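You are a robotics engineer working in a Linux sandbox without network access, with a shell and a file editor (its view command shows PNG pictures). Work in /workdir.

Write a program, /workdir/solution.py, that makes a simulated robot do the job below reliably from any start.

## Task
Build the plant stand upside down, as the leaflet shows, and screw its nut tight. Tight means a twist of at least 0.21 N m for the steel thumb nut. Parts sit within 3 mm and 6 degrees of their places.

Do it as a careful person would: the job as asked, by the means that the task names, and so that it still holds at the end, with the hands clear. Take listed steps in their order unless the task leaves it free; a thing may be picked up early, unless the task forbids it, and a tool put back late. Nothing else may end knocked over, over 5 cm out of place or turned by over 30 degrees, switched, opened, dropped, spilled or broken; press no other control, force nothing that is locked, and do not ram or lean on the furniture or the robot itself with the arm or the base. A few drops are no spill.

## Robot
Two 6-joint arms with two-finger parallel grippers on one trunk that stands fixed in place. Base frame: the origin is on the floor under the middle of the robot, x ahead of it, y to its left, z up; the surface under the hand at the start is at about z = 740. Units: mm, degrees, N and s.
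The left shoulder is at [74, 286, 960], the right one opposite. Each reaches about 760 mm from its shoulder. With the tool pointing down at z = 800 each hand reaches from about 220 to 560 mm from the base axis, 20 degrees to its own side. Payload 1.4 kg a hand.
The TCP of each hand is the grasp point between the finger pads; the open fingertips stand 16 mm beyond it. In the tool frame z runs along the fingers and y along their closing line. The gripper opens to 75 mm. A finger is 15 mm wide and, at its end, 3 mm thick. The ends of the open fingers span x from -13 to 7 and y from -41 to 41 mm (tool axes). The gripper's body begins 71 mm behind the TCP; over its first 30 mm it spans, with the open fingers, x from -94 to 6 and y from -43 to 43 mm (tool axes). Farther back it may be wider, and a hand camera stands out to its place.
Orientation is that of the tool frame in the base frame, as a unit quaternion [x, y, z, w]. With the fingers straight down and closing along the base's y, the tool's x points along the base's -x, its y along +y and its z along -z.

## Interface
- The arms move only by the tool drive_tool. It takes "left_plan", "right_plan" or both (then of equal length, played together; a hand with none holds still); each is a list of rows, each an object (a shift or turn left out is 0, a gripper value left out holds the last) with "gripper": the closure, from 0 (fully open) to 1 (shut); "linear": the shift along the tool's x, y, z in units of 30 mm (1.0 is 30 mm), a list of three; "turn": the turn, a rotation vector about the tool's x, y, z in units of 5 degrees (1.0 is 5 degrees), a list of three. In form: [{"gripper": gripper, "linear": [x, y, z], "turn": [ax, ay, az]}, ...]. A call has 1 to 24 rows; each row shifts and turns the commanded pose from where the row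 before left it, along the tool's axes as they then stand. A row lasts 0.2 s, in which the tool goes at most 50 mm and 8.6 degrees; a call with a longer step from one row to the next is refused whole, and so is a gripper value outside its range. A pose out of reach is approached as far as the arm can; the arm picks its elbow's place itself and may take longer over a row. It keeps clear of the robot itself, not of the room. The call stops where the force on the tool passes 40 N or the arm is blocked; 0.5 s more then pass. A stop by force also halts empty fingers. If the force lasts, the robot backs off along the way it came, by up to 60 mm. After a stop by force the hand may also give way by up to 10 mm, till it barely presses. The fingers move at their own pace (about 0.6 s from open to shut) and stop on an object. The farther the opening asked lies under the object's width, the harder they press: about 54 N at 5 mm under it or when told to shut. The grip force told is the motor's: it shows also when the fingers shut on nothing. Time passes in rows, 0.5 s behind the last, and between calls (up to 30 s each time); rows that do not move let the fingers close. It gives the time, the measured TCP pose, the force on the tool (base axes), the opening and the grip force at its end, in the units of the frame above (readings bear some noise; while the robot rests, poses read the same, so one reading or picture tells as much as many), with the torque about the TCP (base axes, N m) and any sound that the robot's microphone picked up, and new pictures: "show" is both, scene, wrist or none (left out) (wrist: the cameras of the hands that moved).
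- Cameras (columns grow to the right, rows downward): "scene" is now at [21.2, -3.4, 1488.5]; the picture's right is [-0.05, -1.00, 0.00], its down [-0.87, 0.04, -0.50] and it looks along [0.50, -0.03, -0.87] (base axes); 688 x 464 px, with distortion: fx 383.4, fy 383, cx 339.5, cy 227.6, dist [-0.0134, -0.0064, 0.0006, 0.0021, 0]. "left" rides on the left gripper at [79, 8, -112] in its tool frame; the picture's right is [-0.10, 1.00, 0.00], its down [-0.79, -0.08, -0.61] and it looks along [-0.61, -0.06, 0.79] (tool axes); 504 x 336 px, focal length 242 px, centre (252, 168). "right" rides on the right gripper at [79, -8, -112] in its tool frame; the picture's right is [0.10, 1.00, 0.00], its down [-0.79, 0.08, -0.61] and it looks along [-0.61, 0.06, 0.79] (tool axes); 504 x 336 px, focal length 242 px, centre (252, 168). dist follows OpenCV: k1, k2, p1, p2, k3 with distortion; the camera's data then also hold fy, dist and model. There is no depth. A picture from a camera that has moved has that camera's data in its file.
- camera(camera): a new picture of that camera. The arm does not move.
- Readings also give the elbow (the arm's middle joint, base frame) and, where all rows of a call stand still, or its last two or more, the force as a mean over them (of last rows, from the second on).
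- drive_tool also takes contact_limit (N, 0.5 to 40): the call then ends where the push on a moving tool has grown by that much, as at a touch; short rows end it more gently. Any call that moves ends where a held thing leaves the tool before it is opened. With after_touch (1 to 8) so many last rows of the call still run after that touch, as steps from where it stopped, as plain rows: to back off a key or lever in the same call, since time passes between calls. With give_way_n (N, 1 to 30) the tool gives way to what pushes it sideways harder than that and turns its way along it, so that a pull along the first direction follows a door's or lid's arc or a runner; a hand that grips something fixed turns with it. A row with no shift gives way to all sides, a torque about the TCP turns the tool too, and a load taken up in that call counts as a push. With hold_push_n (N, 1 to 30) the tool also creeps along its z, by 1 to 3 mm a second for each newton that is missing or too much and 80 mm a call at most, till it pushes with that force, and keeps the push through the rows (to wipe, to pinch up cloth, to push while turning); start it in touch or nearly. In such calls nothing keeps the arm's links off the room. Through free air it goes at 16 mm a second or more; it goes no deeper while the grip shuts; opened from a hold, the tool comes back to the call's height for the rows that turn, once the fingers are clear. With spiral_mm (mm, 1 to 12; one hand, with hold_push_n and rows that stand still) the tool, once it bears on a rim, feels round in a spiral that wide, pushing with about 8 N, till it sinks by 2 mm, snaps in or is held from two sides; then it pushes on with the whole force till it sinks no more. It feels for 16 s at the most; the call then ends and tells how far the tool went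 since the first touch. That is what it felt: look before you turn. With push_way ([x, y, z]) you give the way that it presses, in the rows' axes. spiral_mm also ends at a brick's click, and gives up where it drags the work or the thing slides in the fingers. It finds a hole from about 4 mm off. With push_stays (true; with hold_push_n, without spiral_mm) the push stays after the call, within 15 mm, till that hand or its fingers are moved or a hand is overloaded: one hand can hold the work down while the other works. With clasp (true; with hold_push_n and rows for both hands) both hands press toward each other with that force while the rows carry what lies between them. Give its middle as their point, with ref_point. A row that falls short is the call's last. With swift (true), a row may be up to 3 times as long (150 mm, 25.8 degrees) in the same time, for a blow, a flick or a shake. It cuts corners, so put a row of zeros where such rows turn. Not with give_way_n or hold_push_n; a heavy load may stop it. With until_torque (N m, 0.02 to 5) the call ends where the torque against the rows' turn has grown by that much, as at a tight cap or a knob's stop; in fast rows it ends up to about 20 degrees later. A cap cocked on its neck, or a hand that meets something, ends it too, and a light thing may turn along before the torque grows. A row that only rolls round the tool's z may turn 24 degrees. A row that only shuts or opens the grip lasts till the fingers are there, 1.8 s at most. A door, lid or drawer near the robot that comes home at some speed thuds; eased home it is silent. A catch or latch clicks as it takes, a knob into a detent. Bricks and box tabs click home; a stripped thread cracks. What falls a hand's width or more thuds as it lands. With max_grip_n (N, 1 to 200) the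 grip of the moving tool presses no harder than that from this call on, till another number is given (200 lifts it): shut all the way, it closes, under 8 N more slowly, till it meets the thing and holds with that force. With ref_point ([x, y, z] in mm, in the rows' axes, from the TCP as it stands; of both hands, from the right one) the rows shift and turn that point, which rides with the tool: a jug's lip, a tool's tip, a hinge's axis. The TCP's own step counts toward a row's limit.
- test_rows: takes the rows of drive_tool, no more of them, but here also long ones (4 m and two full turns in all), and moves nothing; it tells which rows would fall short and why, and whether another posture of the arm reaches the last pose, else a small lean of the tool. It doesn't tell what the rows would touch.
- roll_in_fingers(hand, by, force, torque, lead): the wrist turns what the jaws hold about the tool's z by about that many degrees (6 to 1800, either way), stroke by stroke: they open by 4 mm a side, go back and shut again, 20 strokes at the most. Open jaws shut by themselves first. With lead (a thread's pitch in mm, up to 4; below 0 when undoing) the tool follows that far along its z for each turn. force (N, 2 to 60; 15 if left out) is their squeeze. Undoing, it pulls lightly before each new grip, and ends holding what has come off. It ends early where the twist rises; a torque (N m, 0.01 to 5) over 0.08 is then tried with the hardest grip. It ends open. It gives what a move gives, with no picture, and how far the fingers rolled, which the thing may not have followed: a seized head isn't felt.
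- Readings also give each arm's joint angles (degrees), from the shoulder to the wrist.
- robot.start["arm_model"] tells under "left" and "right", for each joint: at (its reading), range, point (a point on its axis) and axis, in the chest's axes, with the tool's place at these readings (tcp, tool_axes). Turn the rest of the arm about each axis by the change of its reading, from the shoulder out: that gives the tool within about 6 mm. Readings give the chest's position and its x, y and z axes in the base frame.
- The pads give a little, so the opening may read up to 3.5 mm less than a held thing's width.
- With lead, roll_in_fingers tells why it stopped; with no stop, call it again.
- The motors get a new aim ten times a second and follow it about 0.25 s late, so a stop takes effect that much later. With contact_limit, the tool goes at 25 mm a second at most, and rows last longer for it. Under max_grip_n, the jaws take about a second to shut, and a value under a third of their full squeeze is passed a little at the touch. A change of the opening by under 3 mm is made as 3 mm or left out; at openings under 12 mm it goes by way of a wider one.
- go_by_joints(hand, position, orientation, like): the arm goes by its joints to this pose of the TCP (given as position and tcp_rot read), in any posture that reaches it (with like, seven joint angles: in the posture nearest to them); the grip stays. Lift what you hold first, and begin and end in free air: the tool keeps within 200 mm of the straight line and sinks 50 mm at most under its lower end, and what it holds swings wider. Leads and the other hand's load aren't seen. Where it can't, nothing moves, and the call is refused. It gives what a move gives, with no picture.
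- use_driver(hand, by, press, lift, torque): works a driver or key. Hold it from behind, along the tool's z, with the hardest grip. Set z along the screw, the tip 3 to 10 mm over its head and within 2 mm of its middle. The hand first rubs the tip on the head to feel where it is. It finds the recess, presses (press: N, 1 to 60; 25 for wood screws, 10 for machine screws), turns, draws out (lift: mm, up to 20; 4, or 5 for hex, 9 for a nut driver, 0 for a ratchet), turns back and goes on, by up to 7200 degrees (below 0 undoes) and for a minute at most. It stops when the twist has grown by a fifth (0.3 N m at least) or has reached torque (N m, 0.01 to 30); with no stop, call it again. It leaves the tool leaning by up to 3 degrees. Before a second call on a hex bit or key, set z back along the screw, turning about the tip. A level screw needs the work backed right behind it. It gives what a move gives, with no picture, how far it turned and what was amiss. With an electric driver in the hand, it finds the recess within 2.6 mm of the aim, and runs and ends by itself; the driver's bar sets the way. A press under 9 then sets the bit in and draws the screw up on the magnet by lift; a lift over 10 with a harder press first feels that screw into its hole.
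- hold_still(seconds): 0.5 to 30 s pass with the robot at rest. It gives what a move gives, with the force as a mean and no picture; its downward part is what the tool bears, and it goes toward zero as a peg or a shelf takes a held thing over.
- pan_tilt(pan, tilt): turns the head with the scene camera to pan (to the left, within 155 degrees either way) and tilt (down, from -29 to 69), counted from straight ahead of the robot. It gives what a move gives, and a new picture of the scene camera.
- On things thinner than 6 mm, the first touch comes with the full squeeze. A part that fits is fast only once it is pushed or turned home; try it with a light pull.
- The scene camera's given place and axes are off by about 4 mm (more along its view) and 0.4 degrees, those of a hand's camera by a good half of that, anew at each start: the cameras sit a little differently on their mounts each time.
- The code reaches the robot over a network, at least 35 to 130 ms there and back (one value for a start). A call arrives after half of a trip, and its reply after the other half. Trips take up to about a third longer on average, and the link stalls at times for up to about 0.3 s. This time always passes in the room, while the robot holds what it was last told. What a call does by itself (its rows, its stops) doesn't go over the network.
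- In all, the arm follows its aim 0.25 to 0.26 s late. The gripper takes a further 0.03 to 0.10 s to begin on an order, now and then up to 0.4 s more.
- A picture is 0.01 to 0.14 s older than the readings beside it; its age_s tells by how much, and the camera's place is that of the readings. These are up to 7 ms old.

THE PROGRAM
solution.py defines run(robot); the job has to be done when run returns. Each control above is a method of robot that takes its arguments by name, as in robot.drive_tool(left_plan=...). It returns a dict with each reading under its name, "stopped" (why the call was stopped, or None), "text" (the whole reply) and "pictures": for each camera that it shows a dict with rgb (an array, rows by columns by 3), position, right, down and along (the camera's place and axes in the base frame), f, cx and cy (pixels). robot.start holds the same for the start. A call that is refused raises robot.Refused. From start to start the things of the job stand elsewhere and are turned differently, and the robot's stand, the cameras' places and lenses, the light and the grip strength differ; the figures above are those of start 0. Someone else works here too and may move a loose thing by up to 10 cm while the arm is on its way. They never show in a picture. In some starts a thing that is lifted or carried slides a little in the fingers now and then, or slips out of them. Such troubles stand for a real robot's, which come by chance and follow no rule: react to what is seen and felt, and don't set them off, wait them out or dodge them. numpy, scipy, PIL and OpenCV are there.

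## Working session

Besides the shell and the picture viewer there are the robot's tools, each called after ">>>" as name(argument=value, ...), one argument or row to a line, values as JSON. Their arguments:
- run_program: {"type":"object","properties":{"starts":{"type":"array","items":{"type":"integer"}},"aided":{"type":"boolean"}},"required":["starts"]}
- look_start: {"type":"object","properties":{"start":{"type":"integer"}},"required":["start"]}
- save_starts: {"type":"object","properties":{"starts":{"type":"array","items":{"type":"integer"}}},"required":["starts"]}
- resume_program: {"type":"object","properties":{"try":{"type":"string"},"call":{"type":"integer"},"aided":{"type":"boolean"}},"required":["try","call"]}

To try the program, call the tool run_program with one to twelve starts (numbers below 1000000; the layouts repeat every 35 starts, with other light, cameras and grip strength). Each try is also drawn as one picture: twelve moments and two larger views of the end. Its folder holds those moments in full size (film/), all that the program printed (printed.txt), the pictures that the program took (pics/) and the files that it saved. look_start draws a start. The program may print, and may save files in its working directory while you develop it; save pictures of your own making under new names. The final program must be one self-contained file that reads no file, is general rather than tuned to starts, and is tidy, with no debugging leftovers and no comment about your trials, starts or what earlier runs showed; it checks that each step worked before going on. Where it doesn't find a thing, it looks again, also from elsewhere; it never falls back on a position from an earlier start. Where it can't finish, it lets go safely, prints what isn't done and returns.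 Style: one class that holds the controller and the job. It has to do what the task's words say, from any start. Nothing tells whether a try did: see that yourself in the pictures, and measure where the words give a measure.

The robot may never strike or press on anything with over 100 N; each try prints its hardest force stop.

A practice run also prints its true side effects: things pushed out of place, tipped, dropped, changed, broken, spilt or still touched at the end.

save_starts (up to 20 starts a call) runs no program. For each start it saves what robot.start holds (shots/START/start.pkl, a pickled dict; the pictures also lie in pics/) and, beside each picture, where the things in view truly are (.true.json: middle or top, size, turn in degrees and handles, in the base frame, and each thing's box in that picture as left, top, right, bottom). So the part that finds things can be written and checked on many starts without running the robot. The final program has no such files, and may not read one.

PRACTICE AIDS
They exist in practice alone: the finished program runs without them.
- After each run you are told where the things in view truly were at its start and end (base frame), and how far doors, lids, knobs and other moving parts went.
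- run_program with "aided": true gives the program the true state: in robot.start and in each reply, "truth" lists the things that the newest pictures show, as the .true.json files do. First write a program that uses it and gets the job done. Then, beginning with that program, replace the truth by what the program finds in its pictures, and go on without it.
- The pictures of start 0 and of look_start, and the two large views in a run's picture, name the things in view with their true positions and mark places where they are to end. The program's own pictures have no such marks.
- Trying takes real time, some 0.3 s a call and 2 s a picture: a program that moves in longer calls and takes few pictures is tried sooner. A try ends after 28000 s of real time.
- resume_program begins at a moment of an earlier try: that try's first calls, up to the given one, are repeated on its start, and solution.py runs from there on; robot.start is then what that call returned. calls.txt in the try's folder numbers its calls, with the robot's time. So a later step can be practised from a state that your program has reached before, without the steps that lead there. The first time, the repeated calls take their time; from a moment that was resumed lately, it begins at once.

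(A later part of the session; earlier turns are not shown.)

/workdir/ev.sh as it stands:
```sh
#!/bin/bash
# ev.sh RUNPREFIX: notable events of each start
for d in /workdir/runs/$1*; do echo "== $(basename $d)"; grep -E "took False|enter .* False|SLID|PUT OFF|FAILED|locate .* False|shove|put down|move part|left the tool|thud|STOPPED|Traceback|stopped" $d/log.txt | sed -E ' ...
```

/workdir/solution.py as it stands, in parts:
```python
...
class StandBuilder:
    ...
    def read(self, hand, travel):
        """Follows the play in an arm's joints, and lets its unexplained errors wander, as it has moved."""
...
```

>>> run_program(
  starts=[280,281,282,283,284,285,286,287,288,289,290,291],
)

```text
start 280: the program ran to its end; ended at 848 s after 629 calls; force stops 0; side effects: none; picture: runs/041_start280/film.png
truly, at the start (base frame, mm): round stand top middle [475.0, -70.0, 839.0], turned -90.0 degrees; maple cleat middle [290.0, -24.0, 761.0], turned -125.0 degrees; turned pillar middle [392.0, 184.0, 815.0], turned 80.0 degrees; curved walnut leg middle [459.0, -240.0, 810.0], turned 0.0 degrees; curved walnut leg middle [459.0, -296.0, 810.0], turned 0.0 degrees; curved walnut leg middle [459.0, -352.0, 810.0], turned 0.0 degrees; curved walnut leg middle [459.0, -408.0, 810.0], turned 0.0 degrees; brass leg plate middle [538.0, 86.0, 758.0], turned -5.0 degrees; steel thumb nut middle [360.0, 305.0, 760.0], turned -73.0 degrees; pillar holder middle [515.0, 220.0, 763.0], turned -90.0 degrees; leg holder middle [434.0, -324.0, 768.0], turned -90.0 degrees; plant stand board middle [435.0, -70.0, 746.0], turned -90.0 degrees; plant stand leaflet middle [723.0, 12.0, 873.0], turned -90.0 degrees
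truly, at the end (base frame, mm): round stand top middle [377.0, -36.0, 839.0], turned 34.0 degrees; maple cleat middle [377.0, -36.0, 777.0], turned 34.0 degrees; turned pillar middle [377.0, -36.0, 833.0], turned -148.0 degrees; curved walnut leg middle [343.0, 19.0, 904.0], turned 122.0 degrees; curved walnut leg middle [323.0, -70.0, 904.0], turned -148.0 degrees; curved walnut leg middle [432.0, -2.0, 904.0], turned 32.0 degrees; curved walnut leg middle [411.0, -91.0, 904.0], turned -58.0 degrees; brass leg plate middle [377.0, -35.0, 903.0], turned -36.0 degrees; steel thumb nut middle [377.0, -36.0, 917.0], turned 167.0 degrees; leg holder middle [434.0, -324.0, 768.0], turned -90.0 degrees; pillar holder middle [515.0, 220.0, 763.0], turned -90.0 degrees
The stand is built, and its nut took a twist of 0.35 N m.
fitted ['cleat', 'pillar', 'leg1', 'leg2', 'leg3', 'leg4', 'plate', 'nut'] real 1291s cpu 84s

start 281: the program ran to its end; ended at 906 s after 720 calls; force stops 0; side effects: none; picture: runs/041_start281/film.png
truly, at the start (base frame, mm): round stand top middle [527.0, -132.0, 839.0], turned -89.0 degrees; maple cleat middle [362.0, -39.0, 761.0], turned -89.0 degrees; turned pillar middle [495.0, 291.0, 803.0], turned 13.0 degrees; curved walnut leg middle [514.0, -303.0, 810.0], turned 1.0 degrees; curved walnut leg middle [514.0, -359.0, 810.0], turned 1.0 degrees; curved walnut leg middle [515.0, -415.0, 810.0], turned 1.0 degrees; curved walnut leg middle [516.0, -471.0, 810.0], turned 1.0 degrees; brass leg plate middle [588.0, 36.0, 758.0], turned -110.0 degrees; steel thumb nut middle [467.0, 123.0, 760.0], turned -59.0 degrees; leg holder middle [490.0, -387.0, 768.0], turned -89.0 degrees; plant stand board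 middle [487.0, -133.0, 746.0], turned -89.0 degrees; pillar holder middle [563.0, 158.0, 763.0], turned -89.0 degrees
truly, at the end (base frame, mm): round stand top middle [397.0, -96.0, 839.0], turned 81.0 degrees; maple cleat middle [398.0, -96.0, 777.0], turned 81.0 degrees; turned pillar middle [398.0, -96.0, 833.0], turned 169.0 degrees; curved walnut leg middle [386.0, -159.0, 904.0], turned -101.0 degrees; curved walnut leg middle [334.0, -84.0, 904.0], turned 169.0 degrees; curved walnut leg middle [461.0, -108.0, 904.0], turned -11.0 degrees; curved walnut leg middle [410.0, -32.0, 904.0], turned 79.0 degrees; brass leg plate middle [398.0, -96.0, 903.0], turned -136.0 degrees; steel thumb nut middle [397.0, -96.0, 917.0], turned 157.0 degrees; leg holder middle [490.0, -387.0, 768.0], turned -89.0 degrees
The stand is built, and its nut took a twist of 0.34 N m.
fitted ['cleat', 'pillar', 'leg1', 'leg2', 'leg3', 'leg4', 'plate', 'nut'] real 1402s cpu 97s

start 282: the program ran to its end; ended at 916 s after 646 calls; force stops 0; side effects: none; picture: runs/041_start282/film.png
truly, at the start (base frame, mm): round stand top middle [408.0, 170.0, 839.0], turned 179.0 degrees; maple cleat middle [322.0, 342.0, 761.0], turned 107.0 degrees; turned pillar middle [523.0, 404.0, 815.0], turned -71.0 degrees; curved walnut leg middle [502.0, -141.0, 810.0], turned 0.0 degrees; curved walnut leg middle [502.0, -197.0, 810.0], turned 0.0 degrees; curved walnut leg middle [502.0, -253.0, 810.0], turned 0.0 degrees; curved walnut leg middle [502.0, -309.0, 810.0], turned 0.0 degrees; brass leg plate middle [549.0, 199.0, 758.0], turned -90.0 degrees; steel thumb nut middle [423.0, 411.0, 760.0], turned -17.0 degrees; leg holder middle [477.0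, -225.0, 768.0], turned -90.0 degrees; pillar holder middle [559.0, 319.0, 763.0], turned -90.0 degrees; plant stand board middle [478.0, 29.0, 746.0], turned -90.0 degrees
truly, at the end (base frame, mm): round stand top middle [373.0, -4.0, 839.0], turned -56.0 degrees; maple cleat middle [373.0, -5.0, 777.0], turned 124.0 degrees; turned pillar middle [373.0, -5.0, 833.0], turned -57.0 degrees; curved walnut leg middle [339.0, 50.0, 904.0], turned 123.0 degrees; curved walnut leg middle [319.0, -40.0, 904.0], turned -147.0 degrees; curved walnut leg middle [428.0, 30.0, 904.0], turned 33.0 degrees; curved walnut leg middle [408.0, -59.0, 904.0], turned -57.0 degrees; brass leg plate middle [373.0, -5.0, 903.0], turned -147.0 degrees; steel thumb nut middle [373.0, -4.0, 917.0], turned -131.0 degrees; leg holder middle [477.0, -225.0, 768.0], turned -90.0 degrees; pillar holder middle [559.0, 319.0, 763.0], turned -90.0 degrees
The stand is built, and its nut took a twist of 0.34 N m.
fitted ['cleat', 'pillar', 'leg1', 'leg2', 'leg3', 'leg4', 'plate', 'nut'] real 1411s cpu 97s

start 283: the program ran to its end; ended at 921 s after 633 calls; force stops 0; side effects: none; picture: runs/041_start283/film.png
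truly, at the start (base frame, mm): round stand top middle [309.0, -13.0, 839.0], turned 109.0 degrees; maple cleat middle [234.0, 193.0, 761.0], turned 6.0 degrees; turned pillar middle [424.0, 371.0, 815.0], turned 72.0 degrees; curved walnut leg middle [417.0, -175.0, 810.0], turned 3.0 degrees; curved walnut leg middle [421.0, -231.0, 810.0], turned 3.0 degrees; curved walnut leg middle [424.0, -287.0, 810.0], turned 3.0 degrees; curved walnut leg middle [427.0, -343.0, 810.0], turned 3.0 degrees; brass leg plate middle [521.0, 17.0, 758.0], turned 66.0 degrees; steel thumb nut middle [269.0, 338.0, 760.0], turned -119.0 degrees; leg holder middle [397.0, -260.0, 768.0], turned -87.0 degrees; plant stand board middle [383.0, -7.0, 746.0], turned -87.0 degrees; pillar holder middle [446.0, 287.0, 763.0], turned -87.0 degrees; plant stand leaflet middle [695.0, -27.0, 873.0], turned -89.0 degrees
truly, at the end (base frame, mm): round stand top middle [318.0, -10.0, 839.0], turned -83.0 degrees; maple cleat middle [318.0, -9.0, 777.0], turned -83.0 degrees; turned pillar middle [318.0, -9.0, 833.0], turned -85.0 degrees; curved walnut leg middle [254.0, -14.0, 904.0], turned -175.0 degrees; curved walnut leg middle [323.0, -73.0, 904.0], turned -85.0 degrees; curved walnut leg middle [382.0, -4.0, 904.0], turned 5.0 degrees; curved walnut leg middle [313.0, 55.0, 904.0], turned 95.0 degrees; brass leg plate middle [317.0, -9.0, 903.0], turned -16.0 degrees; steel thumb nut middle [318.0, -10.0, 917.0], turned -46.0 degrees; leg holder middle [397.0, -260.0, 768.0], turned -87.0 degrees; pillar holder middle [446.0, 288.0, 763.0], turned -87.0 degrees
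The stand is built, and its nut took a twist of 0.46 N m.
fitted ['cleat', 'pillar', 'leg1', 'leg2', 'leg3', 'leg4', 'plate', 'nut'] real 1381s cpu 109s

start 284: the program ran to its end; ended at 907 s after 633 calls; force stops 0; side effects: none; picture: runs/041_start284/film.png
truly, at the start (base frame, mm): round stand top middle [425.0, 80.0, 839.0], turned -90.0 degrees; maple cleat middle [264.0, 267.0, 761.0], turned -180.0 degrees; turned pillar middle [347.0, 347.0, 775.0], turned 10.0 degrees; curved walnut leg middle [409.0, -90.0, 810.0], turned 0.0 degrees; curved walnut leg middle [409.0, -146.0, 810.0], turned 0.0 degrees; curved walnut leg middle [409.0, -202.0, 810.0], turned 0.0 degrees; curved walnut leg middle [409.0, -258.0, 810.0], turned 0.0 degrees; brass leg plate middle [533.0, 266.0, 758.0], turned -85.0 degrees; steel thumb nut middle [396.0, 496.0, 748.0], turned -96.0 degrees; plant stand board middle [385.0, 80.0, 746.0], turned -90.0 degrees; pillar holder middle [465.0, 370.0, 763.0], turned -90.0 degrees; leg holder middle [384.0, -174.0, 768.0], turned -90.0 degrees; plant stand leaflet middle [685.0, 55.0, 873.0], turned -89.0 degrees
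truly, at the end (base frame, mm): round stand top middle [278.0, 56.0, 839.0], turned -171.0 degrees; maple cleat middle [278.0, 56.0, 777.0], turned -171.0 degrees; turned pillar middle [278.0, 56.0, 833.0], turned 6.0 degrees; curved walnut leg middle [214.0, 48.0, 904.0], turned -173.0 degrees; curved walnut leg middle [285.0, -9.0, 904.0], turned -84.0 degrees; curved walnut leg middle [342.0, 63.0, 904.0], turned 7.0 degrees; curved walnut leg middle [271.0, 120.0, 904.0], turned 96.0 degrees; brass leg plate middle [278.0, 56.0, 903.0], turned -74.0 degrees; steel thumb nut middle [278.0, 56.0, 917.0], turned 139.0 degrees; pillar holder middle [465.0, 370.0, 763.0], turned -90.0 degrees; leg holder middle [385.0, -176.0, 768.0], turned -90.0 degrees
The stand is built, and its nut took a twist of 0.44 N m.
fitted ['cleat', 'pillar', 'leg1', 'leg2', 'leg3', 'leg4', 'plate', 'nut'] real 1416s cpu 86s

start 285: the program ran to its end; ended at 890 s after 618 calls; force stops 0; side effects: none; picture: runs/041_start285/film.png
truly, at the start (base frame, mm): round stand top middle [525.0, 80.0, 839.0], turned -90.0 degrees; maple cleat middle [399.0, 293.0, 761.0], turned 29.0 degrees; curved walnut leg middle [509.0, -90.0, 810.0], turned 0.0 degrees; curved walnut leg middle [509.0, -146.0, 810.0], turned 0.0 degrees; curved walnut leg middle [509.0, -202.0, 810.0], turned 0.0 degrees; curved walnut leg middle [509.0, -258.0, 810.0], turned 0.0 degrees; brass leg plate middle [605.0, 246.0, 758.0], turned -56.0 degrees; steel thumb nut middle [510.0, 496.0, 748.0], turned -80.0 degrees; plant stand board middle [485.0, 80.0, 746.0], turned -90.0 degrees; pillar holder middle [565.0, 370.0, 763.0], turned -90.0 degrees; leg holder middle [484.0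, -174.0, 768.0], turned -90.0 degrees
truly, at the end (base frame, mm): round stand top middle [375.0, 32.0, 839.0], turned 70.0 degrees; maple cleat middle [376.0, 32.0, 777.0], turned 70.0 degrees; turned pillar middle [376.0, 32.0, 833.0], turned -112.0 degrees; curved walnut leg middle [351.0, -28.0, 904.0], turned -112.0 degrees; curved walnut leg middle [316.0, 56.0, 904.0], turned 158.0 degrees; curved walnut leg middle [400.0, 92.0, 904.0], turned 68.0 degrees; curved walnut leg middle [435.0, 7.0, 904.0], turned -22.0 degrees; brass leg plate middle [376.0, 32.0, 903.0], turned -159.0 degrees; steel thumb nut middle [375.0, 32.0, 917.0], turned 87.0 degrees; pillar holder middle [565.0, 370.0, 763.0], turned -90.0 degrees; leg holder middle [484.0, -174.0, 768.0], turned -90.0 degrees
The stand is built, and its nut took a twist of 0.41 N m.
fitted ['cleat', 'pillar', 'leg1', 'leg2', 'leg3', 'leg4', 'plate', 'nut'] real 1337s cpu 91s

start 286: the program ran to its end; ended at 1028 s after 729 calls; force stops 0; side effects: none; picture: runs/041_start286/film.png
truly, at the start (base frame, mm): round stand top middle [428.0, 40.0, 839.0], turned -90.0 degrees; maple cleat middle [289.0, 215.0, 761.0], turned -114.0 degrees; turned pillar middle [457.0, 552.0, 763.0], turned 60.0 degrees; curved walnut leg middle [411.0, -130.0, 810.0], turned 0.0 degrees; curved walnut leg middle [410.0, -186.0, 810.0], turned 0.0 degrees; curved walnut leg middle [410.0, -242.0, 810.0], turned 0.0 degrees; curved walnut leg middle [409.0, -298.0, 810.0], turned 0.0 degrees; brass leg plate middle [498.0, 219.0, 758.0], turned 63.0 degrees; steel thumb nut middle [264.0, 382.0, 760.0], turned -124.0 degrees; pillar holder middle [470.0, 330.0, 763.0], turned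 -90.0 degrees; plant stand board middle [388.0, 41.0, 746.0], turned -90.0 degrees; leg holder middle [385.0, -213.0, 768.0], turned -90.0 degrees; plant stand leaflet middle [689.0, 116.0, 873.0], turned -89.0 degrees
truly, at the end (base frame, mm): round stand top middle [297.0, 21.0, 839.0], turned 86.0 degrees; maple cleat middle [297.0, 21.0, 777.0], turned 86.0 degrees; turned pillar middle [297.0, 21.0, 833.0], turned 84.0 degrees; curved walnut leg middle [233.0, 28.0, 904.0], turned 174.0 degrees; curved walnut leg middle [290.0, -44.0, 904.0], turned -96.0 degrees; curved walnut leg middle [361.0, 13.0, 904.0], turned -6.0 degrees; curved walnut leg middle [304.0, 85.0, 904.0], turned 84.0 degrees; brass leg plate middle [296.0, 21.0, 903.0], turned -16.0 degrees; steel thumb nut middle [297.0, 21.0, 917.0], turned -74.0 degrees; leg holder middle [385.0, -214.0, 768.0], turned -90.0 degrees; pillar holder middle [470.0, 330.0, 763.0], turned -90.0 degrees
The stand is built, and its nut took a twist of 0.42 N m.
fitted ['cleat', 'pillar', 'leg1', 'leg2', 'leg3', 'leg4', 'plate', 'nut'] real 1593s cpu 105s

start 287: the program ran to its end; ended at 927 s after 683 calls; force stops 0; side effects: none; picture: runs/041_start287/film.png
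truly, at the start (base frame, mm): round stand top middle [529.0, -16.0, 839.0], turned -89.0 degrees; maple cleat middle [353.0, 108.0, 761.0], turned -96.0 degrees; turned pillar middle [376.0, 335.0, 815.0], turned 36.0 degrees; curved walnut leg middle [517.0, -186.0, 810.0], turned 1.0 degrees; curved walnut leg middle [518.0, -242.0, 810.0], turned 1.0 degrees; curved walnut leg middle [519.0, -298.0, 810.0], turned 1.0 degrees; curved walnut leg middle [520.0, -354.0, 810.0], turned 1.0 degrees; brass leg plate middle [537.0, 134.0, 758.0], turned -21.0 degrees; steel thumb nut middle [355.0, 242.0, 760.0], turned 82.0 degrees; leg holder middle [493.0, -270.0, 768.0], turned -89.0 degrees; pillar holder middle [564.0, 275.0, 763.0], turned -89.0 degrees
truly, at the end (base frame, mm): round stand top middle [385.0, -35.0, 839.0], turned 0.0 degrees; maple cleat middle [384.0, -35.0, 777.0], turned 0.0 degrees; turned pillar middle [384.0, -35.0, 833.0], turned 87.0 degrees; curved walnut leg middle [320.0, -32.0, 904.0], turned 177.0 degrees; curved walnut leg middle [387.0, 29.0, 904.0], turned 87.0 degrees; curved walnut leg middle [449.0, -38.0, 904.0], turned -3.0 degrees; curved walnut leg middle [381.0, -100.0, 904.0], turned -93.0 degrees; brass leg plate middle [384.0, -35.0, 903.0], turned -114.0 degrees; steel thumb nut middle [385.0, -35.0, 917.0], turned -159.0 degrees; leg holder middle [493.0, -270.0, 768.0], turned -89.0 degrees
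The stand is built, and its nut took a twist of 0.36 N m.
fitted ['cleat', 'pillar', 'leg1', 'leg2', 'leg3', 'leg4', 'plate', 'nut'] real 1427s cpu 102s

start 288: the program ran to its end; ended at 956 s after 714 calls; force stops 0; side effects: none; picture: runs/041_start288/film.png
truly, at the start (base frame, mm): round stand top middle [475.0, -20.0, 839.0], turned -90.0 degrees; maple cleat middle [331.0, 53.0, 761.0], turned -68.0 degrees; turned pillar middle [444.0, 390.0, 769.0], turned 45.0 degrees; curved walnut leg middle [459.0, -190.0, 810.0], turned 0.0 degrees; curved walnut leg middle [459.0, -246.0, 810.0], turned 0.0 degrees; curved walnut leg middle [459.0, -302.0, 810.0], turned 0.0 degrees; curved walnut leg middle [459.0, -358.0, 810.0], turned 0.0 degrees; brass leg plate middle [541.0, 133.0, 758.0], turned 80.0 degrees; steel thumb nut middle [553.0, 357.0, 760.0], turned 43.0 degrees; leg holder middle [434.0, -274.0, 768.0], turned -90.0 degrees; plant stand board middle [435.0, -20.0, 746.0], turned -90.0 degrees; pillar holder middle [515.0, 270.0, 763.0], turned -90.0 degrees; plant stand leaflet middle [721.0, -102.0, 873.0], turned -93.0 degrees
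truly, at the end (base frame, mm): round stand top middle [355.0, -5.0, 839.0], turned 43.0 degrees; maple cleat middle [355.0, -5.0, 777.0], turned 43.0 degrees; turned pillar middle [354.0, -5.0, 833.0], turned -48.0 degrees; curved walnut leg middle [311.0, 43.0, 904.0], turned 132.0 degrees; curved walnut leg middle [306.0, -48.0, 904.0], turned -138.0 degrees; curved walnut leg middle [403.0, 38.0, 904.0], turned 42.0 degrees; curved walnut leg middle [397.0, -54.0, 904.0], turned -48.0 degrees; brass leg plate middle [354.0, -5.0, 903.0], turned 47.0 degrees; steel thumb nut middle [355.0, -5.0, 917.0], turned -70.0 degrees; leg holder middle [434.0, -274.0, 768.0], turned -90.0 degrees; pillar holder middle [515.0, 270.0, 763.0], turned -90.0 degrees
The stand is built, and its nut took a twist of 0.35 N m.
fitted ['cleat', 'pillar', 'leg1', 'leg2', 'leg3', 'leg4', 'plate', 'nut'] real 1469s cpu 102s

start 289: the program ran to its end; ended at 910 s after 665 calls; force stops 0; side effects: none; picture: runs/041_start289/film.png
truly, at the start (base frame, mm): round stand top middle [530.0, 42.0, 839.0], turned -89.0 degrees; maple cleat middle [370.0, 214.0, 761.0], turned -163.0 degrees; turned pillar middle [693.0, 370.0, 764.0], turned -84.0 degrees; curved walnut leg middle [517.0, -128.0, 810.0], turned 1.0 degrees; curved walnut leg middle [517.0, -184.0, 810.0], turned 1.0 degrees; curved walnut leg middle [518.0, -240.0, 810.0], turned 1.0 degrees; curved walnut leg middle [519.0, -296.0, 810.0], turned 1.0 degrees; brass leg plate middle [618.0, 181.0, 758.0], turned -13.0 degrees; steel thumb nut middle [396.0, 284.0, 760.0], turned -103.0 degrees; plant stand board middle [490.0, 42.0, 746.0], turned -89.0 degrees; pillar holder middle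 [565.0, 333.0, 763.0], turned -89.0 degrees; leg holder middle [493.0, -212.0, 768.0], turned -89.0 degrees
truly, at the end (base frame, mm): round stand top middle [384.0, 8.0, 839.0], turned 59.0 degrees; maple cleat middle [385.0, 9.0, 777.0], turned 59.0 degrees; turned pillar middle [384.0, 9.0, 833.0], turned 57.0 degrees; curved walnut leg middle [349.0, -46.0, 904.0], turned -123.0 degrees; curved walnut leg middle [330.0, 43.0, 904.0], turned 147.0 degrees; curved walnut leg middle [419.0, 63.0, 904.0], turned 57.0 degrees; curved walnut leg middle [439.0, -26.0, 904.0], turned -33.0 degrees; brass leg plate middle [384.0, 9.0, 903.0], turned -116.0 degrees; steel thumb nut middle [384.0, 8.0, 917.0], turned 50.0 degrees; leg holder middle [493.0, -212.0, 768.0], turned -89.0 degrees; pillar holder middle [565.0, 333.0, 763.0], turned -89.0 degrees
The stand is built, and its nut took a twist of 0.37 N m.
fitted ['cleat', 'pillar', 'leg1', 'leg2', 'leg3', 'leg4', 'plate', 'nut'] real 1360s cpu 97s

start 290: the program ran to its end; ended at 898 s after 651 calls; force stops 0; side effects: none; picture: runs/041_start290/film.png
truly, at the start (base frame, mm): round stand top middle [527.0, 0.0, 839.0], turned -92.0 degrees; maple cleat middle [386.0, 100.0, 761.0], turned -74.0 degrees; turned pillar middle [385.0, 288.0, 815.0], turned 26.0 degrees; curved walnut leg middle [506.0, -169.0, 810.0], turned -2.0 degrees; curved walnut leg middle [505.0, -225.0, 810.0], turned -2.0 degrees; curved walnut leg middle [503.0, -281.0, 810.0], turned -2.0 degrees; curved walnut leg middle [502.0, -337.0, 810.0], turned -2.0 degrees; brass leg plate middle [597.0, 142.0, 758.0], turned -11.0 degrees; plant stand board middle [487.0, 1.0, 746.0], turned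 -92.0 degrees; leg holder middle [479.0, -253.0, 768.0], turned -92.0 degrees; pillar holder middle [574.0, 289.0, 763.0], turned -92.0 degrees
truly, at the end (base frame, mm): round stand top middle [382.0, -10.0, 839.0], turned 24.0 degrees; maple cleat middle [382.0, -10.0, 777.0], turned 24.0 degrees; turned pillar middle [382.0, -10.0, 833.0], turned 111.0 degrees; curved walnut leg middle [322.0, -34.0, 904.0], turned -159.0 degrees; curved walnut leg middle [359.0, 50.0, 904.0], turned 111.0 degrees; curved walnut leg middle [442.0, 14.0, 904.0], turned 21.0 degrees; curved walnut leg middle [406.0, -70.0, 904.0], turned -69.0 degrees; brass leg plate middle [382.0, -10.0, 903.0], turned -66.0 degrees; steel thumb nut middle [382.0, -10.0, 917.0], turned 104.0 degrees; leg holder middle [479.0, -253.0, 768.0], turned -92.0 degrees
The stand is built, and its nut took a twist of 0.34 N m.
fitted ['cleat', 'pillar', 'leg1', 'leg2', 'leg3', 'leg4', 'plate', 'nut'] real 1409s cpu 91s

start 291: the program ran to its end; ended at 944 s after 678 calls; force stops 0; side effects: none; picture: runs/041_start291/film.png
truly, at the start (base frame, mm): round stand top middle [478.0, -74.0, 839.0], turned -89.0 degrees; maple cleat middle [300.0, 53.0, 761.0], turned 83.0 degrees; turned pillar middle [403.0, 374.0, 764.0], turned -179.0 degrees; curved walnut leg middle [465.0, -244.0, 810.0], turned 1.0 degrees; curved walnut leg middle [466.0, -300.0, 810.0], turned 1.0 degrees; curved walnut leg middle [467.0, -356.0, 810.0], turned 1.0 degrees; curved walnut leg middle [468.0, -412.0, 810.0], turned 1.0 degrees; brass leg plate middle [484.0, 114.0, 758.0], turned 43.0 degrees; steel thumb nut middle [428.0, 252.0, 760.0], turned 60.0 degrees; plant stand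 board middle [438.0, -75.0, 746.0], turned -89.0 degrees; leg holder middle [442.0, -329.0, 768.0], turned -89.0 degrees; pillar holder middle [513.0, 217.0, 763.0], turned -89.0 degrees
truly, at the end (base frame, mm): round stand top middle [358.0, -6.0, 839.0], turned 79.0 degrees; maple cleat middle [358.0, -6.0, 777.0], turned -101.0 degrees; turned pillar middle [358.0, -6.0, 833.0], turned -102.0 degrees; curved walnut leg middle [295.0, 7.0, 904.0], turned 168.0 degrees; curved walnut leg middle [345.0, -69.0, 904.0], turned -102.0 degrees; curved walnut leg middle [422.0, -19.0, 904.0], turned -12.0 degrees; curved walnut leg middle [372.0, 57.0, 904.0], turned 78.0 degrees; brass leg plate middle [358.0, -6.0, 903.0], turned 15.0 degrees; steel thumb nut middle [358.0, -6.0, 917.0], turned -11.0 degrees; leg holder middle [442.0, -329.0, 768.0], turned -89.0 degrees; pillar holder middle [513.0, 217.0, 763.0], turned -89.0 degrees
The stand is built, and its nut took a twist of 0.40 N m.
fitted ['cleat', 'pillar', 'leg1', 'leg2', 'leg3', 'leg4', 'plate', 'nut'] real 1459s cpu 102s
```

```bash
cd /workdir; ./ev.sh 041 | cut -c1-260
```

```text
== 041_start280
[76 148s] SLID pillar right [4.4 -0. 2.1 0.1 1. -0.3];[128 202s] SLID leg1 right [2.3 -0. -0.1 -0.4 -2.3 -0.6];[393 502s] SLID nut right [2.2 0.1 -2.9 -0.2 1.9 -0.3];

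== 041_start281

== 041_start282

== 041_start283

== 041_start284
[189 270s] SLID leg2 left [0.8 0.1 3. -0.2 1.6 -1.2];

== 041_start285

== 041_start286
[112 180s] enter pillar False;[311 455s] enter leg3 False;

== 041_start287
[413 546s] SLID nut right [2.1 0. -2.8 0.1 0. -0.2];[421 556s] enter nut False;

== 041_start288
[127 208s] enter pillar False;

== 041_start289
[87 139s] move part pillar [628.1 370.1 765.3] -> [422.5 331.3 771. ] ;

== 041_start290

== 041_start291
[115 175s] SLID leg1 right [5. -0.2 9. -0. -2. 0.4];[201 286s] SLID leg2 right [3.5 -0.2 3.1 0.4 -1.2 -0.1];[341 475s] SLID leg4 right [1.2 -0.4 2.7 0.4 3.4 0.5];
```

View /workdir/runs/041_start286/film.png

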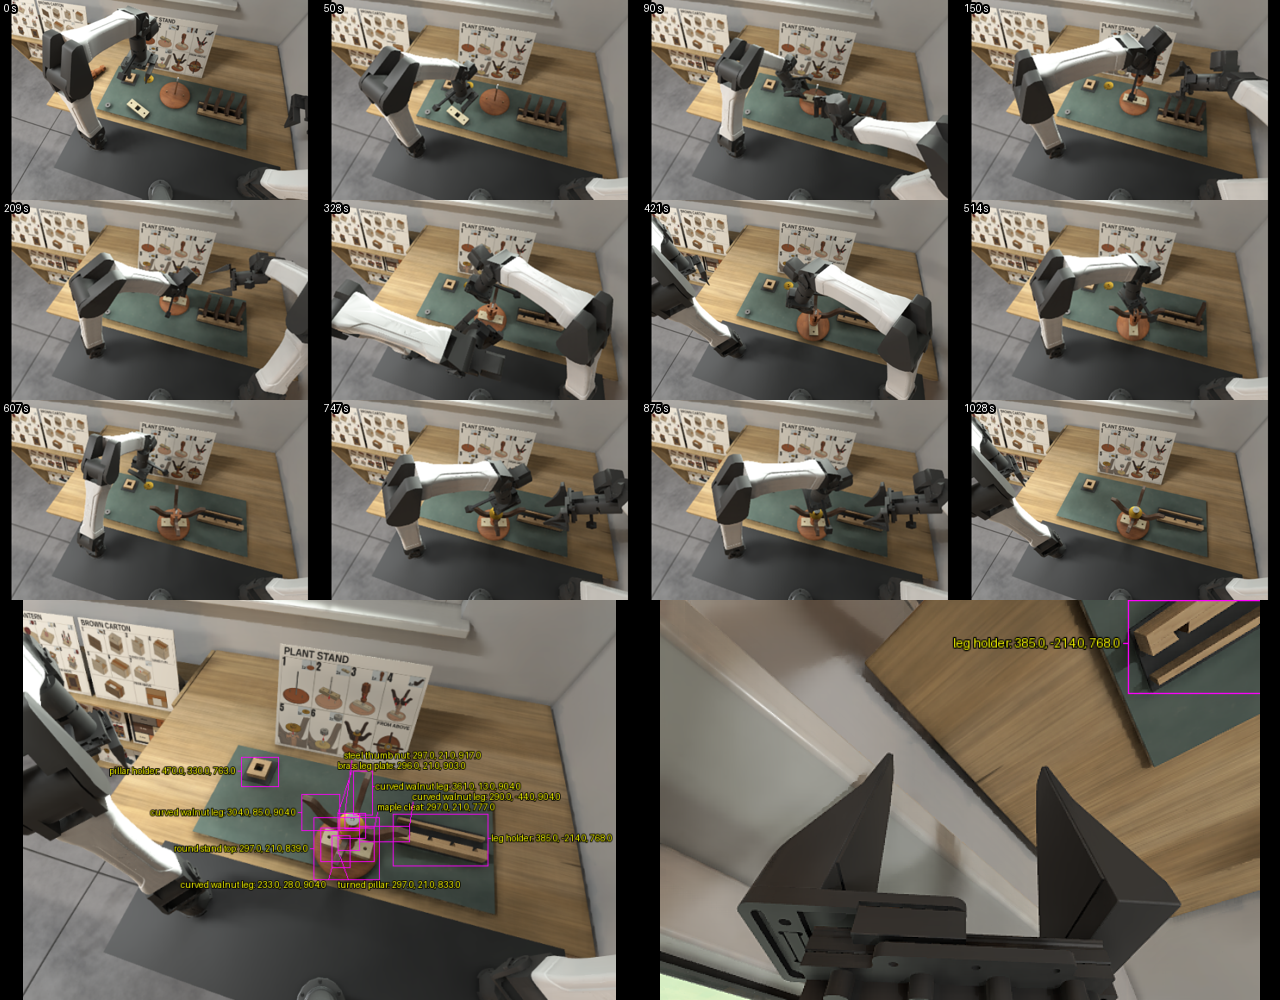

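```bash
cd /workdir; cat final.py; python final.py; wc solution.py; awk 'length>120' solution.py | wc -l; awk '{ if (length>m) m=length } END {print m}' solution.py; cat > chk.py <<'E'
import ast,re,collections
src=open('solution.py').read(); t=ast.parse(src)
words=collections.Counter(re.findall(r'[A-Za-z_]\w*',src))
for n in ast.walk(t):
    if isinstance(n,(ast.FunctionDef,ast.ClassDef)) and words[n.name]<2: print('unused def',n.name)
    if isinstance(n,(ast.Import,ast.ImportFrom)):
        for a in n.names:
            if words[(a.asname or a.name).split('.')[0]]<2: print('unused import',a.name)
for n in t.body:
    if isinstance(n,ast.Assign):
        for x in ast.walk(n.targets[0]):
            if isinstance(x,ast.Name) and words[x.id]<2: print('unused const',x.id)
for f in ast.walk(t):
    if isinstance(f,ast.FunctionDef):
        st={x.id for x in ast.walk(f) if isinstance(x,ast.Name) and isinstance(x.ctx,ast.Store)}|{a.arg for a in f.args.args}
        ld={x.id for x in ast.walk(f) if isinstance(x,ast.Name) and isinstance(x.ctx,ast.Load)}
        u=st-ld-{'_','self'}
        if u: print('unused local',f.name,u)
at=collections.Counter(x.attr for x in ast.walk(t) if isinstance(x,ast.Attribute) and isinstance(x.ctx,ast.Load))
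for x in ast.walk(t):
    if isinstance(x,ast.Attribute) and isinstance(x.ctx,ast.Store) and not at[x.attr]: print('unused attr',x.attr)
print([n.name for n in t.body if isinstance(n,ast.ClassDef)])
E
python chk.py; grep -n "print(\|open(\|pickle\|\.say\|\.mark\|truth" solution.py
```

```text
"""Builds the clean solution.py from p/."""
import glob,re,ast
s=''.join(open(f).read() for f in sorted(glob.glob('/workdir/p/[1-9]*.py')))
s=re.sub(r"^ *self\.(mark|say)\(.*\)\n","",s,flags=re.M)
def rep(a,b):
    global s
    assert s.count(a)==1,(a,s.count(a))
    s=s.replace(a,b)
rep("    def mark(self, tag):\n        pass\n\n","")
rep("            if 'board' not in self.local:\n                self.begin()\n","            self.begin()\n")
rep("                except RuntimeError as trouble:\n                    self.empty_hands()","                except RuntimeError:\n                    self.empty_hands()")
assert 'self.say' not in s and 'self.mark' not in s, [l for l in s.split('\n') if 'self.say' in l or 'self.mark' in l]
ast.parse(s); open('/workdir/solution.py','w').write(s)
print(len(s.split('\n')),'lines; longest',max(map(len,s.split('\n'))))
2529 lines; longest 136
  2528  16120 132001 solution.py
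37
136
unused def __init__
unused local send {'ways'}
['StandBuilder']
2423:            print(f'Stopped: {trouble}. Not fitted: {", ".join(left) or "nothing"}. The nut is not tight.')
2525:        print(f'The stand is built, and its nut took a twist of {reached:.2f} N m.')
```

```bash
cd /workdir; sed -n 1,40p solution.py; cat p/85_nut.py p/90_run.py
```

```text
"""Builds the plant stand upside down and screws its nut tight.

The parts are found by colour and measured by fitting their outlines to the edges in the pictures.
One Kalman filter holds the parts' places together with the errors of the arms and the cameras.
Poses are 4 x 4 matrices in mm. Angles are degrees, except in twists (shift, then rotation vector).
"""
import heapq
import re

import cv2
import numpy as np
from scipy.spatial.transform import Rotation


# ---------------------------------------------------------------- poses

def unit(v):
    v = np.asarray(v, float)
    return v / (np.linalg.norm(v, axis=-1, keepdims=True) + 1e-12)


def identity(shape=()):
    return np.broadcast_to(np.eye(4), shape + (4, 4)).copy()


def shift(x=0.0, y=0.0, z=0.0):
    T = identity(np.broadcast(x, y, z).shape)
    T[..., 0, 3], T[..., 1, 3], T[..., 2, 3] = x, y, z
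    return T


def turn(axis, angle):
    angle = np.radians(angle)
    i, j = (axis + 1) % 3, (axis + 2) % 3
    T = identity(np.shape(angle))
    T[..., i, i] = T[..., j, j] = np.cos(angle)
    T[..., j, i], T[..., i, j] = np.sin(angle), -np.sin(angle)
    return T



    # ------------------------------------------------------------ screwing

    def on_nut(self, bearings, lean):
        """Tool poses that hold the nut anywhere on its way down the thread."""
        return shift(*(self.pose('top') @ NUT_HOME)[:3, 3]) @ pinch(0, 4, bearings, lean)

    def choose_stroke(self):
        """The hand, the clockwise bearings and the lean of the longest stroke that can turn the nut."""
        best = (60, None)
        for hand in SIDE:
            x, y, _ = (self.pose('top') - shoulder(hand))[:3, 3]
            bearings = np.degrees(np.arctan2(y, x)) + np.arange(120, -121, -8)
            points = hand_skin(hand, 44)
            around = self.obstacles(hand, ['plate', 'nut'], False)
            for lean in (15, 20, 25, 30):
                q = self.joints_to(hand, self.on_nut(bearings, lean))
                good = (joint_room(q) > 9) & (q[:, 2] > 45) & (self.clearance(hand, q, points, around) > 8)
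                run = max((np.array(run)[good[run]] for run in np.split(np.arange(len(q)), np.flatnonzero(~good))), key=len)
                spare = max(len(run) - 21, 0)
                run = run[spare // 2:][:21]
                if 8 * len(run) - 2 * (lean - 15) > best[0]:
                    best = (8 * len(run) - 2 * (lean - 15), (hand, bearings[run], lean))
        return best[1]

    def follow_stand(self, cameras):
        """Measures the stand and its nut anew, after the stand may have been turned along."""
        self.jolt()
        self.loosen('top', (1, 1, 0), (0, 0, 2))
        self.loosen('nut', (0.1, 0.1, 0.6), (0.2, 0.2, 0))
        for camera in cameras:
            picture = self.snap(camera)
            if camera == cameras[0]:
                self.local['top'] = self.spun(picture, self.whole('top'), np.arange(-42, 9, 1.5), self.local['top'],
                                              self.screen(picture, self.riders('top')))
            self.take_in(picture)

    def stroke(self, hand, tools, idle):
        """Turns the gripped nut through tool poses. Gives the twist that it took at the end, in N m.

        While the nut runs freely, the readings of the twist are added to idle: they are the joints' friction.
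        From just above its home, the hand presses the stand onto the board so that it does not turn along.
        """
        high = self.height('nut', NUT_HOME) > 1.3
        at, push, twists = 0, 1.5, [0.0] * 3
        while at < len(tools) - 1 and np.mean(twists[-3:]) < TWIST and twists[-1] < 1.5 * TWIST:
            if twists[-1] > 0.17 or not high:
                push = 8 + 0.5 * max(sum(twist > 0.2 for twist in twists) - 4, 0)
            count = 5 if push < 2 else 2 if twists[-1] < 0.17 else 1
            part = tools[at + 1:at + 1 + count]
            at += count
            if not self.follow(hand, np.r_[part, [part[-1]] * 2], free=False, push=push):
                break
            reading = self.reply[hand + '_ft_torque'][2]
            twists.append(reading - np.median(idle))
            if push < 2:
                idle.append(reading)
        self.drive(hand, [self.wanted[hand]] * 2, free=False, push=np.array([push / 2, 0]) * (not self.reply['stopped']))
        self.say('stroke', np.round(twists[3:], 2).tolist(), 'push', push, 'idle', np.median(idle))
        return np.mean(sorted(twists)[-3:])

    def tighten(self):
        """Screws the nut down, stroke by stroke, till it takes the twist that it should."""
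        plan = self.choose_stroke()
        if plan is None:
            raise RuntimeError('the nut is out of reach for turning')
        hand, bearings, lean = plan
        middle = len(bearings) // 2
        tools = self.on_nut(bearings, lean)
        needed = self.arm_room(hand, np.r_[tools[::4], tools[-1:], backed_off(tools[middle:middle + 1], 30)])
        self.make_room(hand, tools[::4])
        self.grip(hand, 48)
        if not self.reach(hand, backed_off(tools[middle], 25)):
            raise RuntimeError('the nut is out of reach for turning')
        self.grip(OTHER[hand], FULL_OPENING)
        watching = self.go_and_see(OTHER[hand], apply(self.pose('nut'), [(0, 0, 0), (0, 0, -7)]), [200, 240, 280, 330],
                                   [5, 15, 25, 35], lambda sights: 3 * np.abs(sights[:, 2] + 0.2), needed)
        cameras = [hand, OTHER[hand]][:1 + watching]
        self.follow_stand(cameras)
        self.line(hand, self.on_nut(bearings[middle], lean), mm=6)
        idle, reached = [0.1], 0.0
        for _ in range(45):
            tools = self.on_nut(bearings, lean)
            self.follow(hand, tools[np.argmin(angle_of(inv(tools) @ self.goal(hand)))::-1])
            self.follow_stand(cameras)
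            tools = self.on_nut(bearings, lean)
            self.settle(hand, tools[0], 1.2)
            if abs(self.grip(hand, 0) - 28.6) < 2:
                reached = self.stroke(hand, tools, idle)
            self.drive(hand, [self.joints[hand]], free=False)
            self.grip(hand, 44)
            self.say('nut at', self.offset('nut', NUT_HOME), 'top', self.pose('top')[:3, 3], heading(self.pose('top')))
            tight = reached >= TWIST and self.height('nut', NUT_HOME) < 3
            if tight:
                break
        self.line(hand, backed_off(self.goal(hand), 20), mm=6)
        if not tight:
            raise RuntimeError('the nut does not come tight')
        print(f'The stand is built, and its nut took a twist of {reached:.2f} N m.')

def run(robot):
    StandBuilder(robot).build()
```

```bash
cd /workdir; cp solution.py clean_041.py; awk 'length>120 && !/self\.say/ {print FILENAME":"FNR":"$0}' p/*.py
```

```text
p/20_shapes.py:144:    body = loft([[(a, -6.8, b), (a, 6.8, b), (c, 6.8, d), (c, -6.8, d)] for (a, b), (c, d) in zip(LEG_LOWER, LEG_UPPER)])
p/20_shapes.py:146:                     for z, neck, wide, length in ((-0.2, 2, 5.4, 9.9), (2.8, 3.5, 6.8, 10.95), (39.5, 3.5, 6.8, 10.95))])
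p/35_colour.py:22:        return ramp(red - 0.12 * np.clip(-light, -0.5, 0), 0.33, 0.45) * ramp(light, -1.5, -0.9) * ramp(blue, -0.7, -0.5)
p/37_grasps.py:40:        by_edges = [(shift(x, 0, z) @ ry(-slope) @ rx(side) @ pinch(0, -4.5, bearing, lean), width, cost + np.abs(lean) / 60)
p/37_grasps.py:41:                    for x, z, slope, width, cost in ((15, 21.3, 7, 36.5, 4), (44.5, 46, 59, 22.5, 4), (55, 66.4, 63, 19.6, 5))]
p/37_grasps.py:58:    columns = zip(*[(poses, *np.broadcast_arrays(width, costs, poses[:, 0, 0])[:2]) for poses, width, costs in families])
p/37_grasps.py:95:    ways = [(rest, [set_on_ground(kind, rest @ spin) for spin in spins] if rest[2, 2] < 0.5 and kind != 'leg' else [rest], 0)
p/40_state.py:88:            for what, part in (('offset', joint), ('wander', joint), ('drift', joint), ('play', -joint * self.slack[name]),
p/40_state.py:151:        return [carrier] + [rider for name in self.parent if self.parent[name] == carrier for rider in self.riders(name)]
p/50_seeing.py:74:            return [self.unsettled[name] @ shift(z=z) @ LEG_SAG @ ry(sag) for z in heights for sag in (0, 4, 9) if 3 * sag <= z]
p/50_seeing.py:131:        rough = [fit_outline(halved(picture), mesh, expected, scale * covariance, screen, self.rng, 3) for scale in (1, 2, 2, 4)]
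p/50_seeing.py:203:        return [slot for slot in IN_RACK.values() if np.linalg.norm(others - (self.pose('rack') @ slot)[:3, 3], axis=1).min() > 20]
p/50_seeing.py:240:                    tries.append((score, shift(*(ground(spot + offset, middle[2]) - ground(spot, middle[2]))[:2]) @ local))
p/50_seeing.py:248:            likely += [(self.local['rack'] @ shift(z=lift) @ slot, 4, 3) for slot in self.free_slots(name) for lift in (0, 12)]
p/50_seeing.py:288:        return name in self.missed and name in self.loose() and bool(set(self.rivals(name, self.local[name])) - self.missed)
p/50_seeing.py:314:            covariance = turned(inv(level(local)) @ local, spread((7 if kind == 'cleat' else 4, 4, height), (lean, lean, 7)))
p/60_moving.py:118:            solids += self.arm_solids(hand, self.joints_to(hand, T)) + moved_solids(T, finger_solids(self.opening(hand)))
p/60_moving.py:161:        scattered = start + (goal - start) * share + width * self.rng.normal([0, -18, 5, 0, 0, 0], [14, 14, 20, 22, 14, 14], (count, 6))
p/60_moving.py:212:        return self.travel(hand, T) or (self.holding(hand) is not False and self.park(OTHER[hand]) and self.travel(hand, T))
p/60_moving.py:238:        costs += ramp(joint_room(q), 18, 5) + cost(sights[:, :3, 2]) + np.abs(roll) / 300 + self.mistrust(hand, tools, 4)
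p/70_planning.py:7:        return np.where(room > (1 if self.held(hand) else 3), 2.5 * ramp(room, 16, 3) ** 2 + 2 * ramp(elbow, 75, 30) ** 2, np.inf)
p/70_planning.py:35:        """For given seats, or else all free ones: poses of a part from over the stand down to a height above that seat."""
p/70_planning.py:73:                    costs + self.strain(hand, picks) + self.mistrust(hand, at), np.where(self.grounded(at, widths), np.inf, np.nan))
p/70_planning.py:94:                    at_pick[grasp] = self.cramp(hand, picks[grasp, :3], opening_for(kind, width), beside + self.solids([name]))
p/70_planning.py:125:        solids = self.solids(set(self.local) - {'board', *self.riders(name), *self.riders('left'), *self.riders('right')})
p/70_planning.py:136:        """Where to carry the stand so that a part can be fitted at a cost under a limit: that cost and pose, or None."""
p/70_planning.py:157:                    carrying = self.choose('top', way[None, ::max(len(way) // 4, 1)], limit=3 * (limit - extra - fitting[0]))
p/70_planning.py:166:        solids = self.solids(set(self.local) - {'board', *self.riders('top'), *self.riders('left'), *self.riders('right')})
p/70_planning.py:169:            room = distance(apply(way, self.carried('top')).reshape(-1, 3), solids + TRUNK, 10).reshape(len(way), -1).min(1)
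p/70_planning.py:204:                        self.parent[name], self.local[name] = 'board', inv(self.pose('board')) @ shift(*place) @ rz(yaw) @ rest
p/70_planning.py:214:        targets = np.array([shift(*place) @ rz(yaw) @ resting for place in self.handy_spots(name)[:8] for yaw in (0, -45, 45)])
p/80_job.py:98:        second = self.close_look(self.middle(name), reach, lambda sights: 6 * np.abs(sights @ sight - 0.6), self.riders(name))
p/80_job.py:107:        for spot in [None] * 3 + [(0, 380), (-60, 130), (60, -100), (0, -400), (-120, 500), (130, 500), (60, 100), None]:
p/80_job.py:290:        """Gives a second camera that sees how a held part meets the stand: if it can be, the other hand's from the side."""
p/80_job.py:357:            self.follow(hand, [self.tool_over(name, seat @ rock, z) for rock, z in zip(rocking, heights)], free=False, push=push)
p/85_nut.py:19:                run = max((np.array(run)[good[run]] for run in np.split(np.arange(len(q)), np.flatnonzero(~good))), key=len)
p/85_nut.py:58:        self.drive(hand, [self.wanted[hand]] * 2, free=False, push=np.array([push / 2, 0]) * (not self.reply['stopped']))
```

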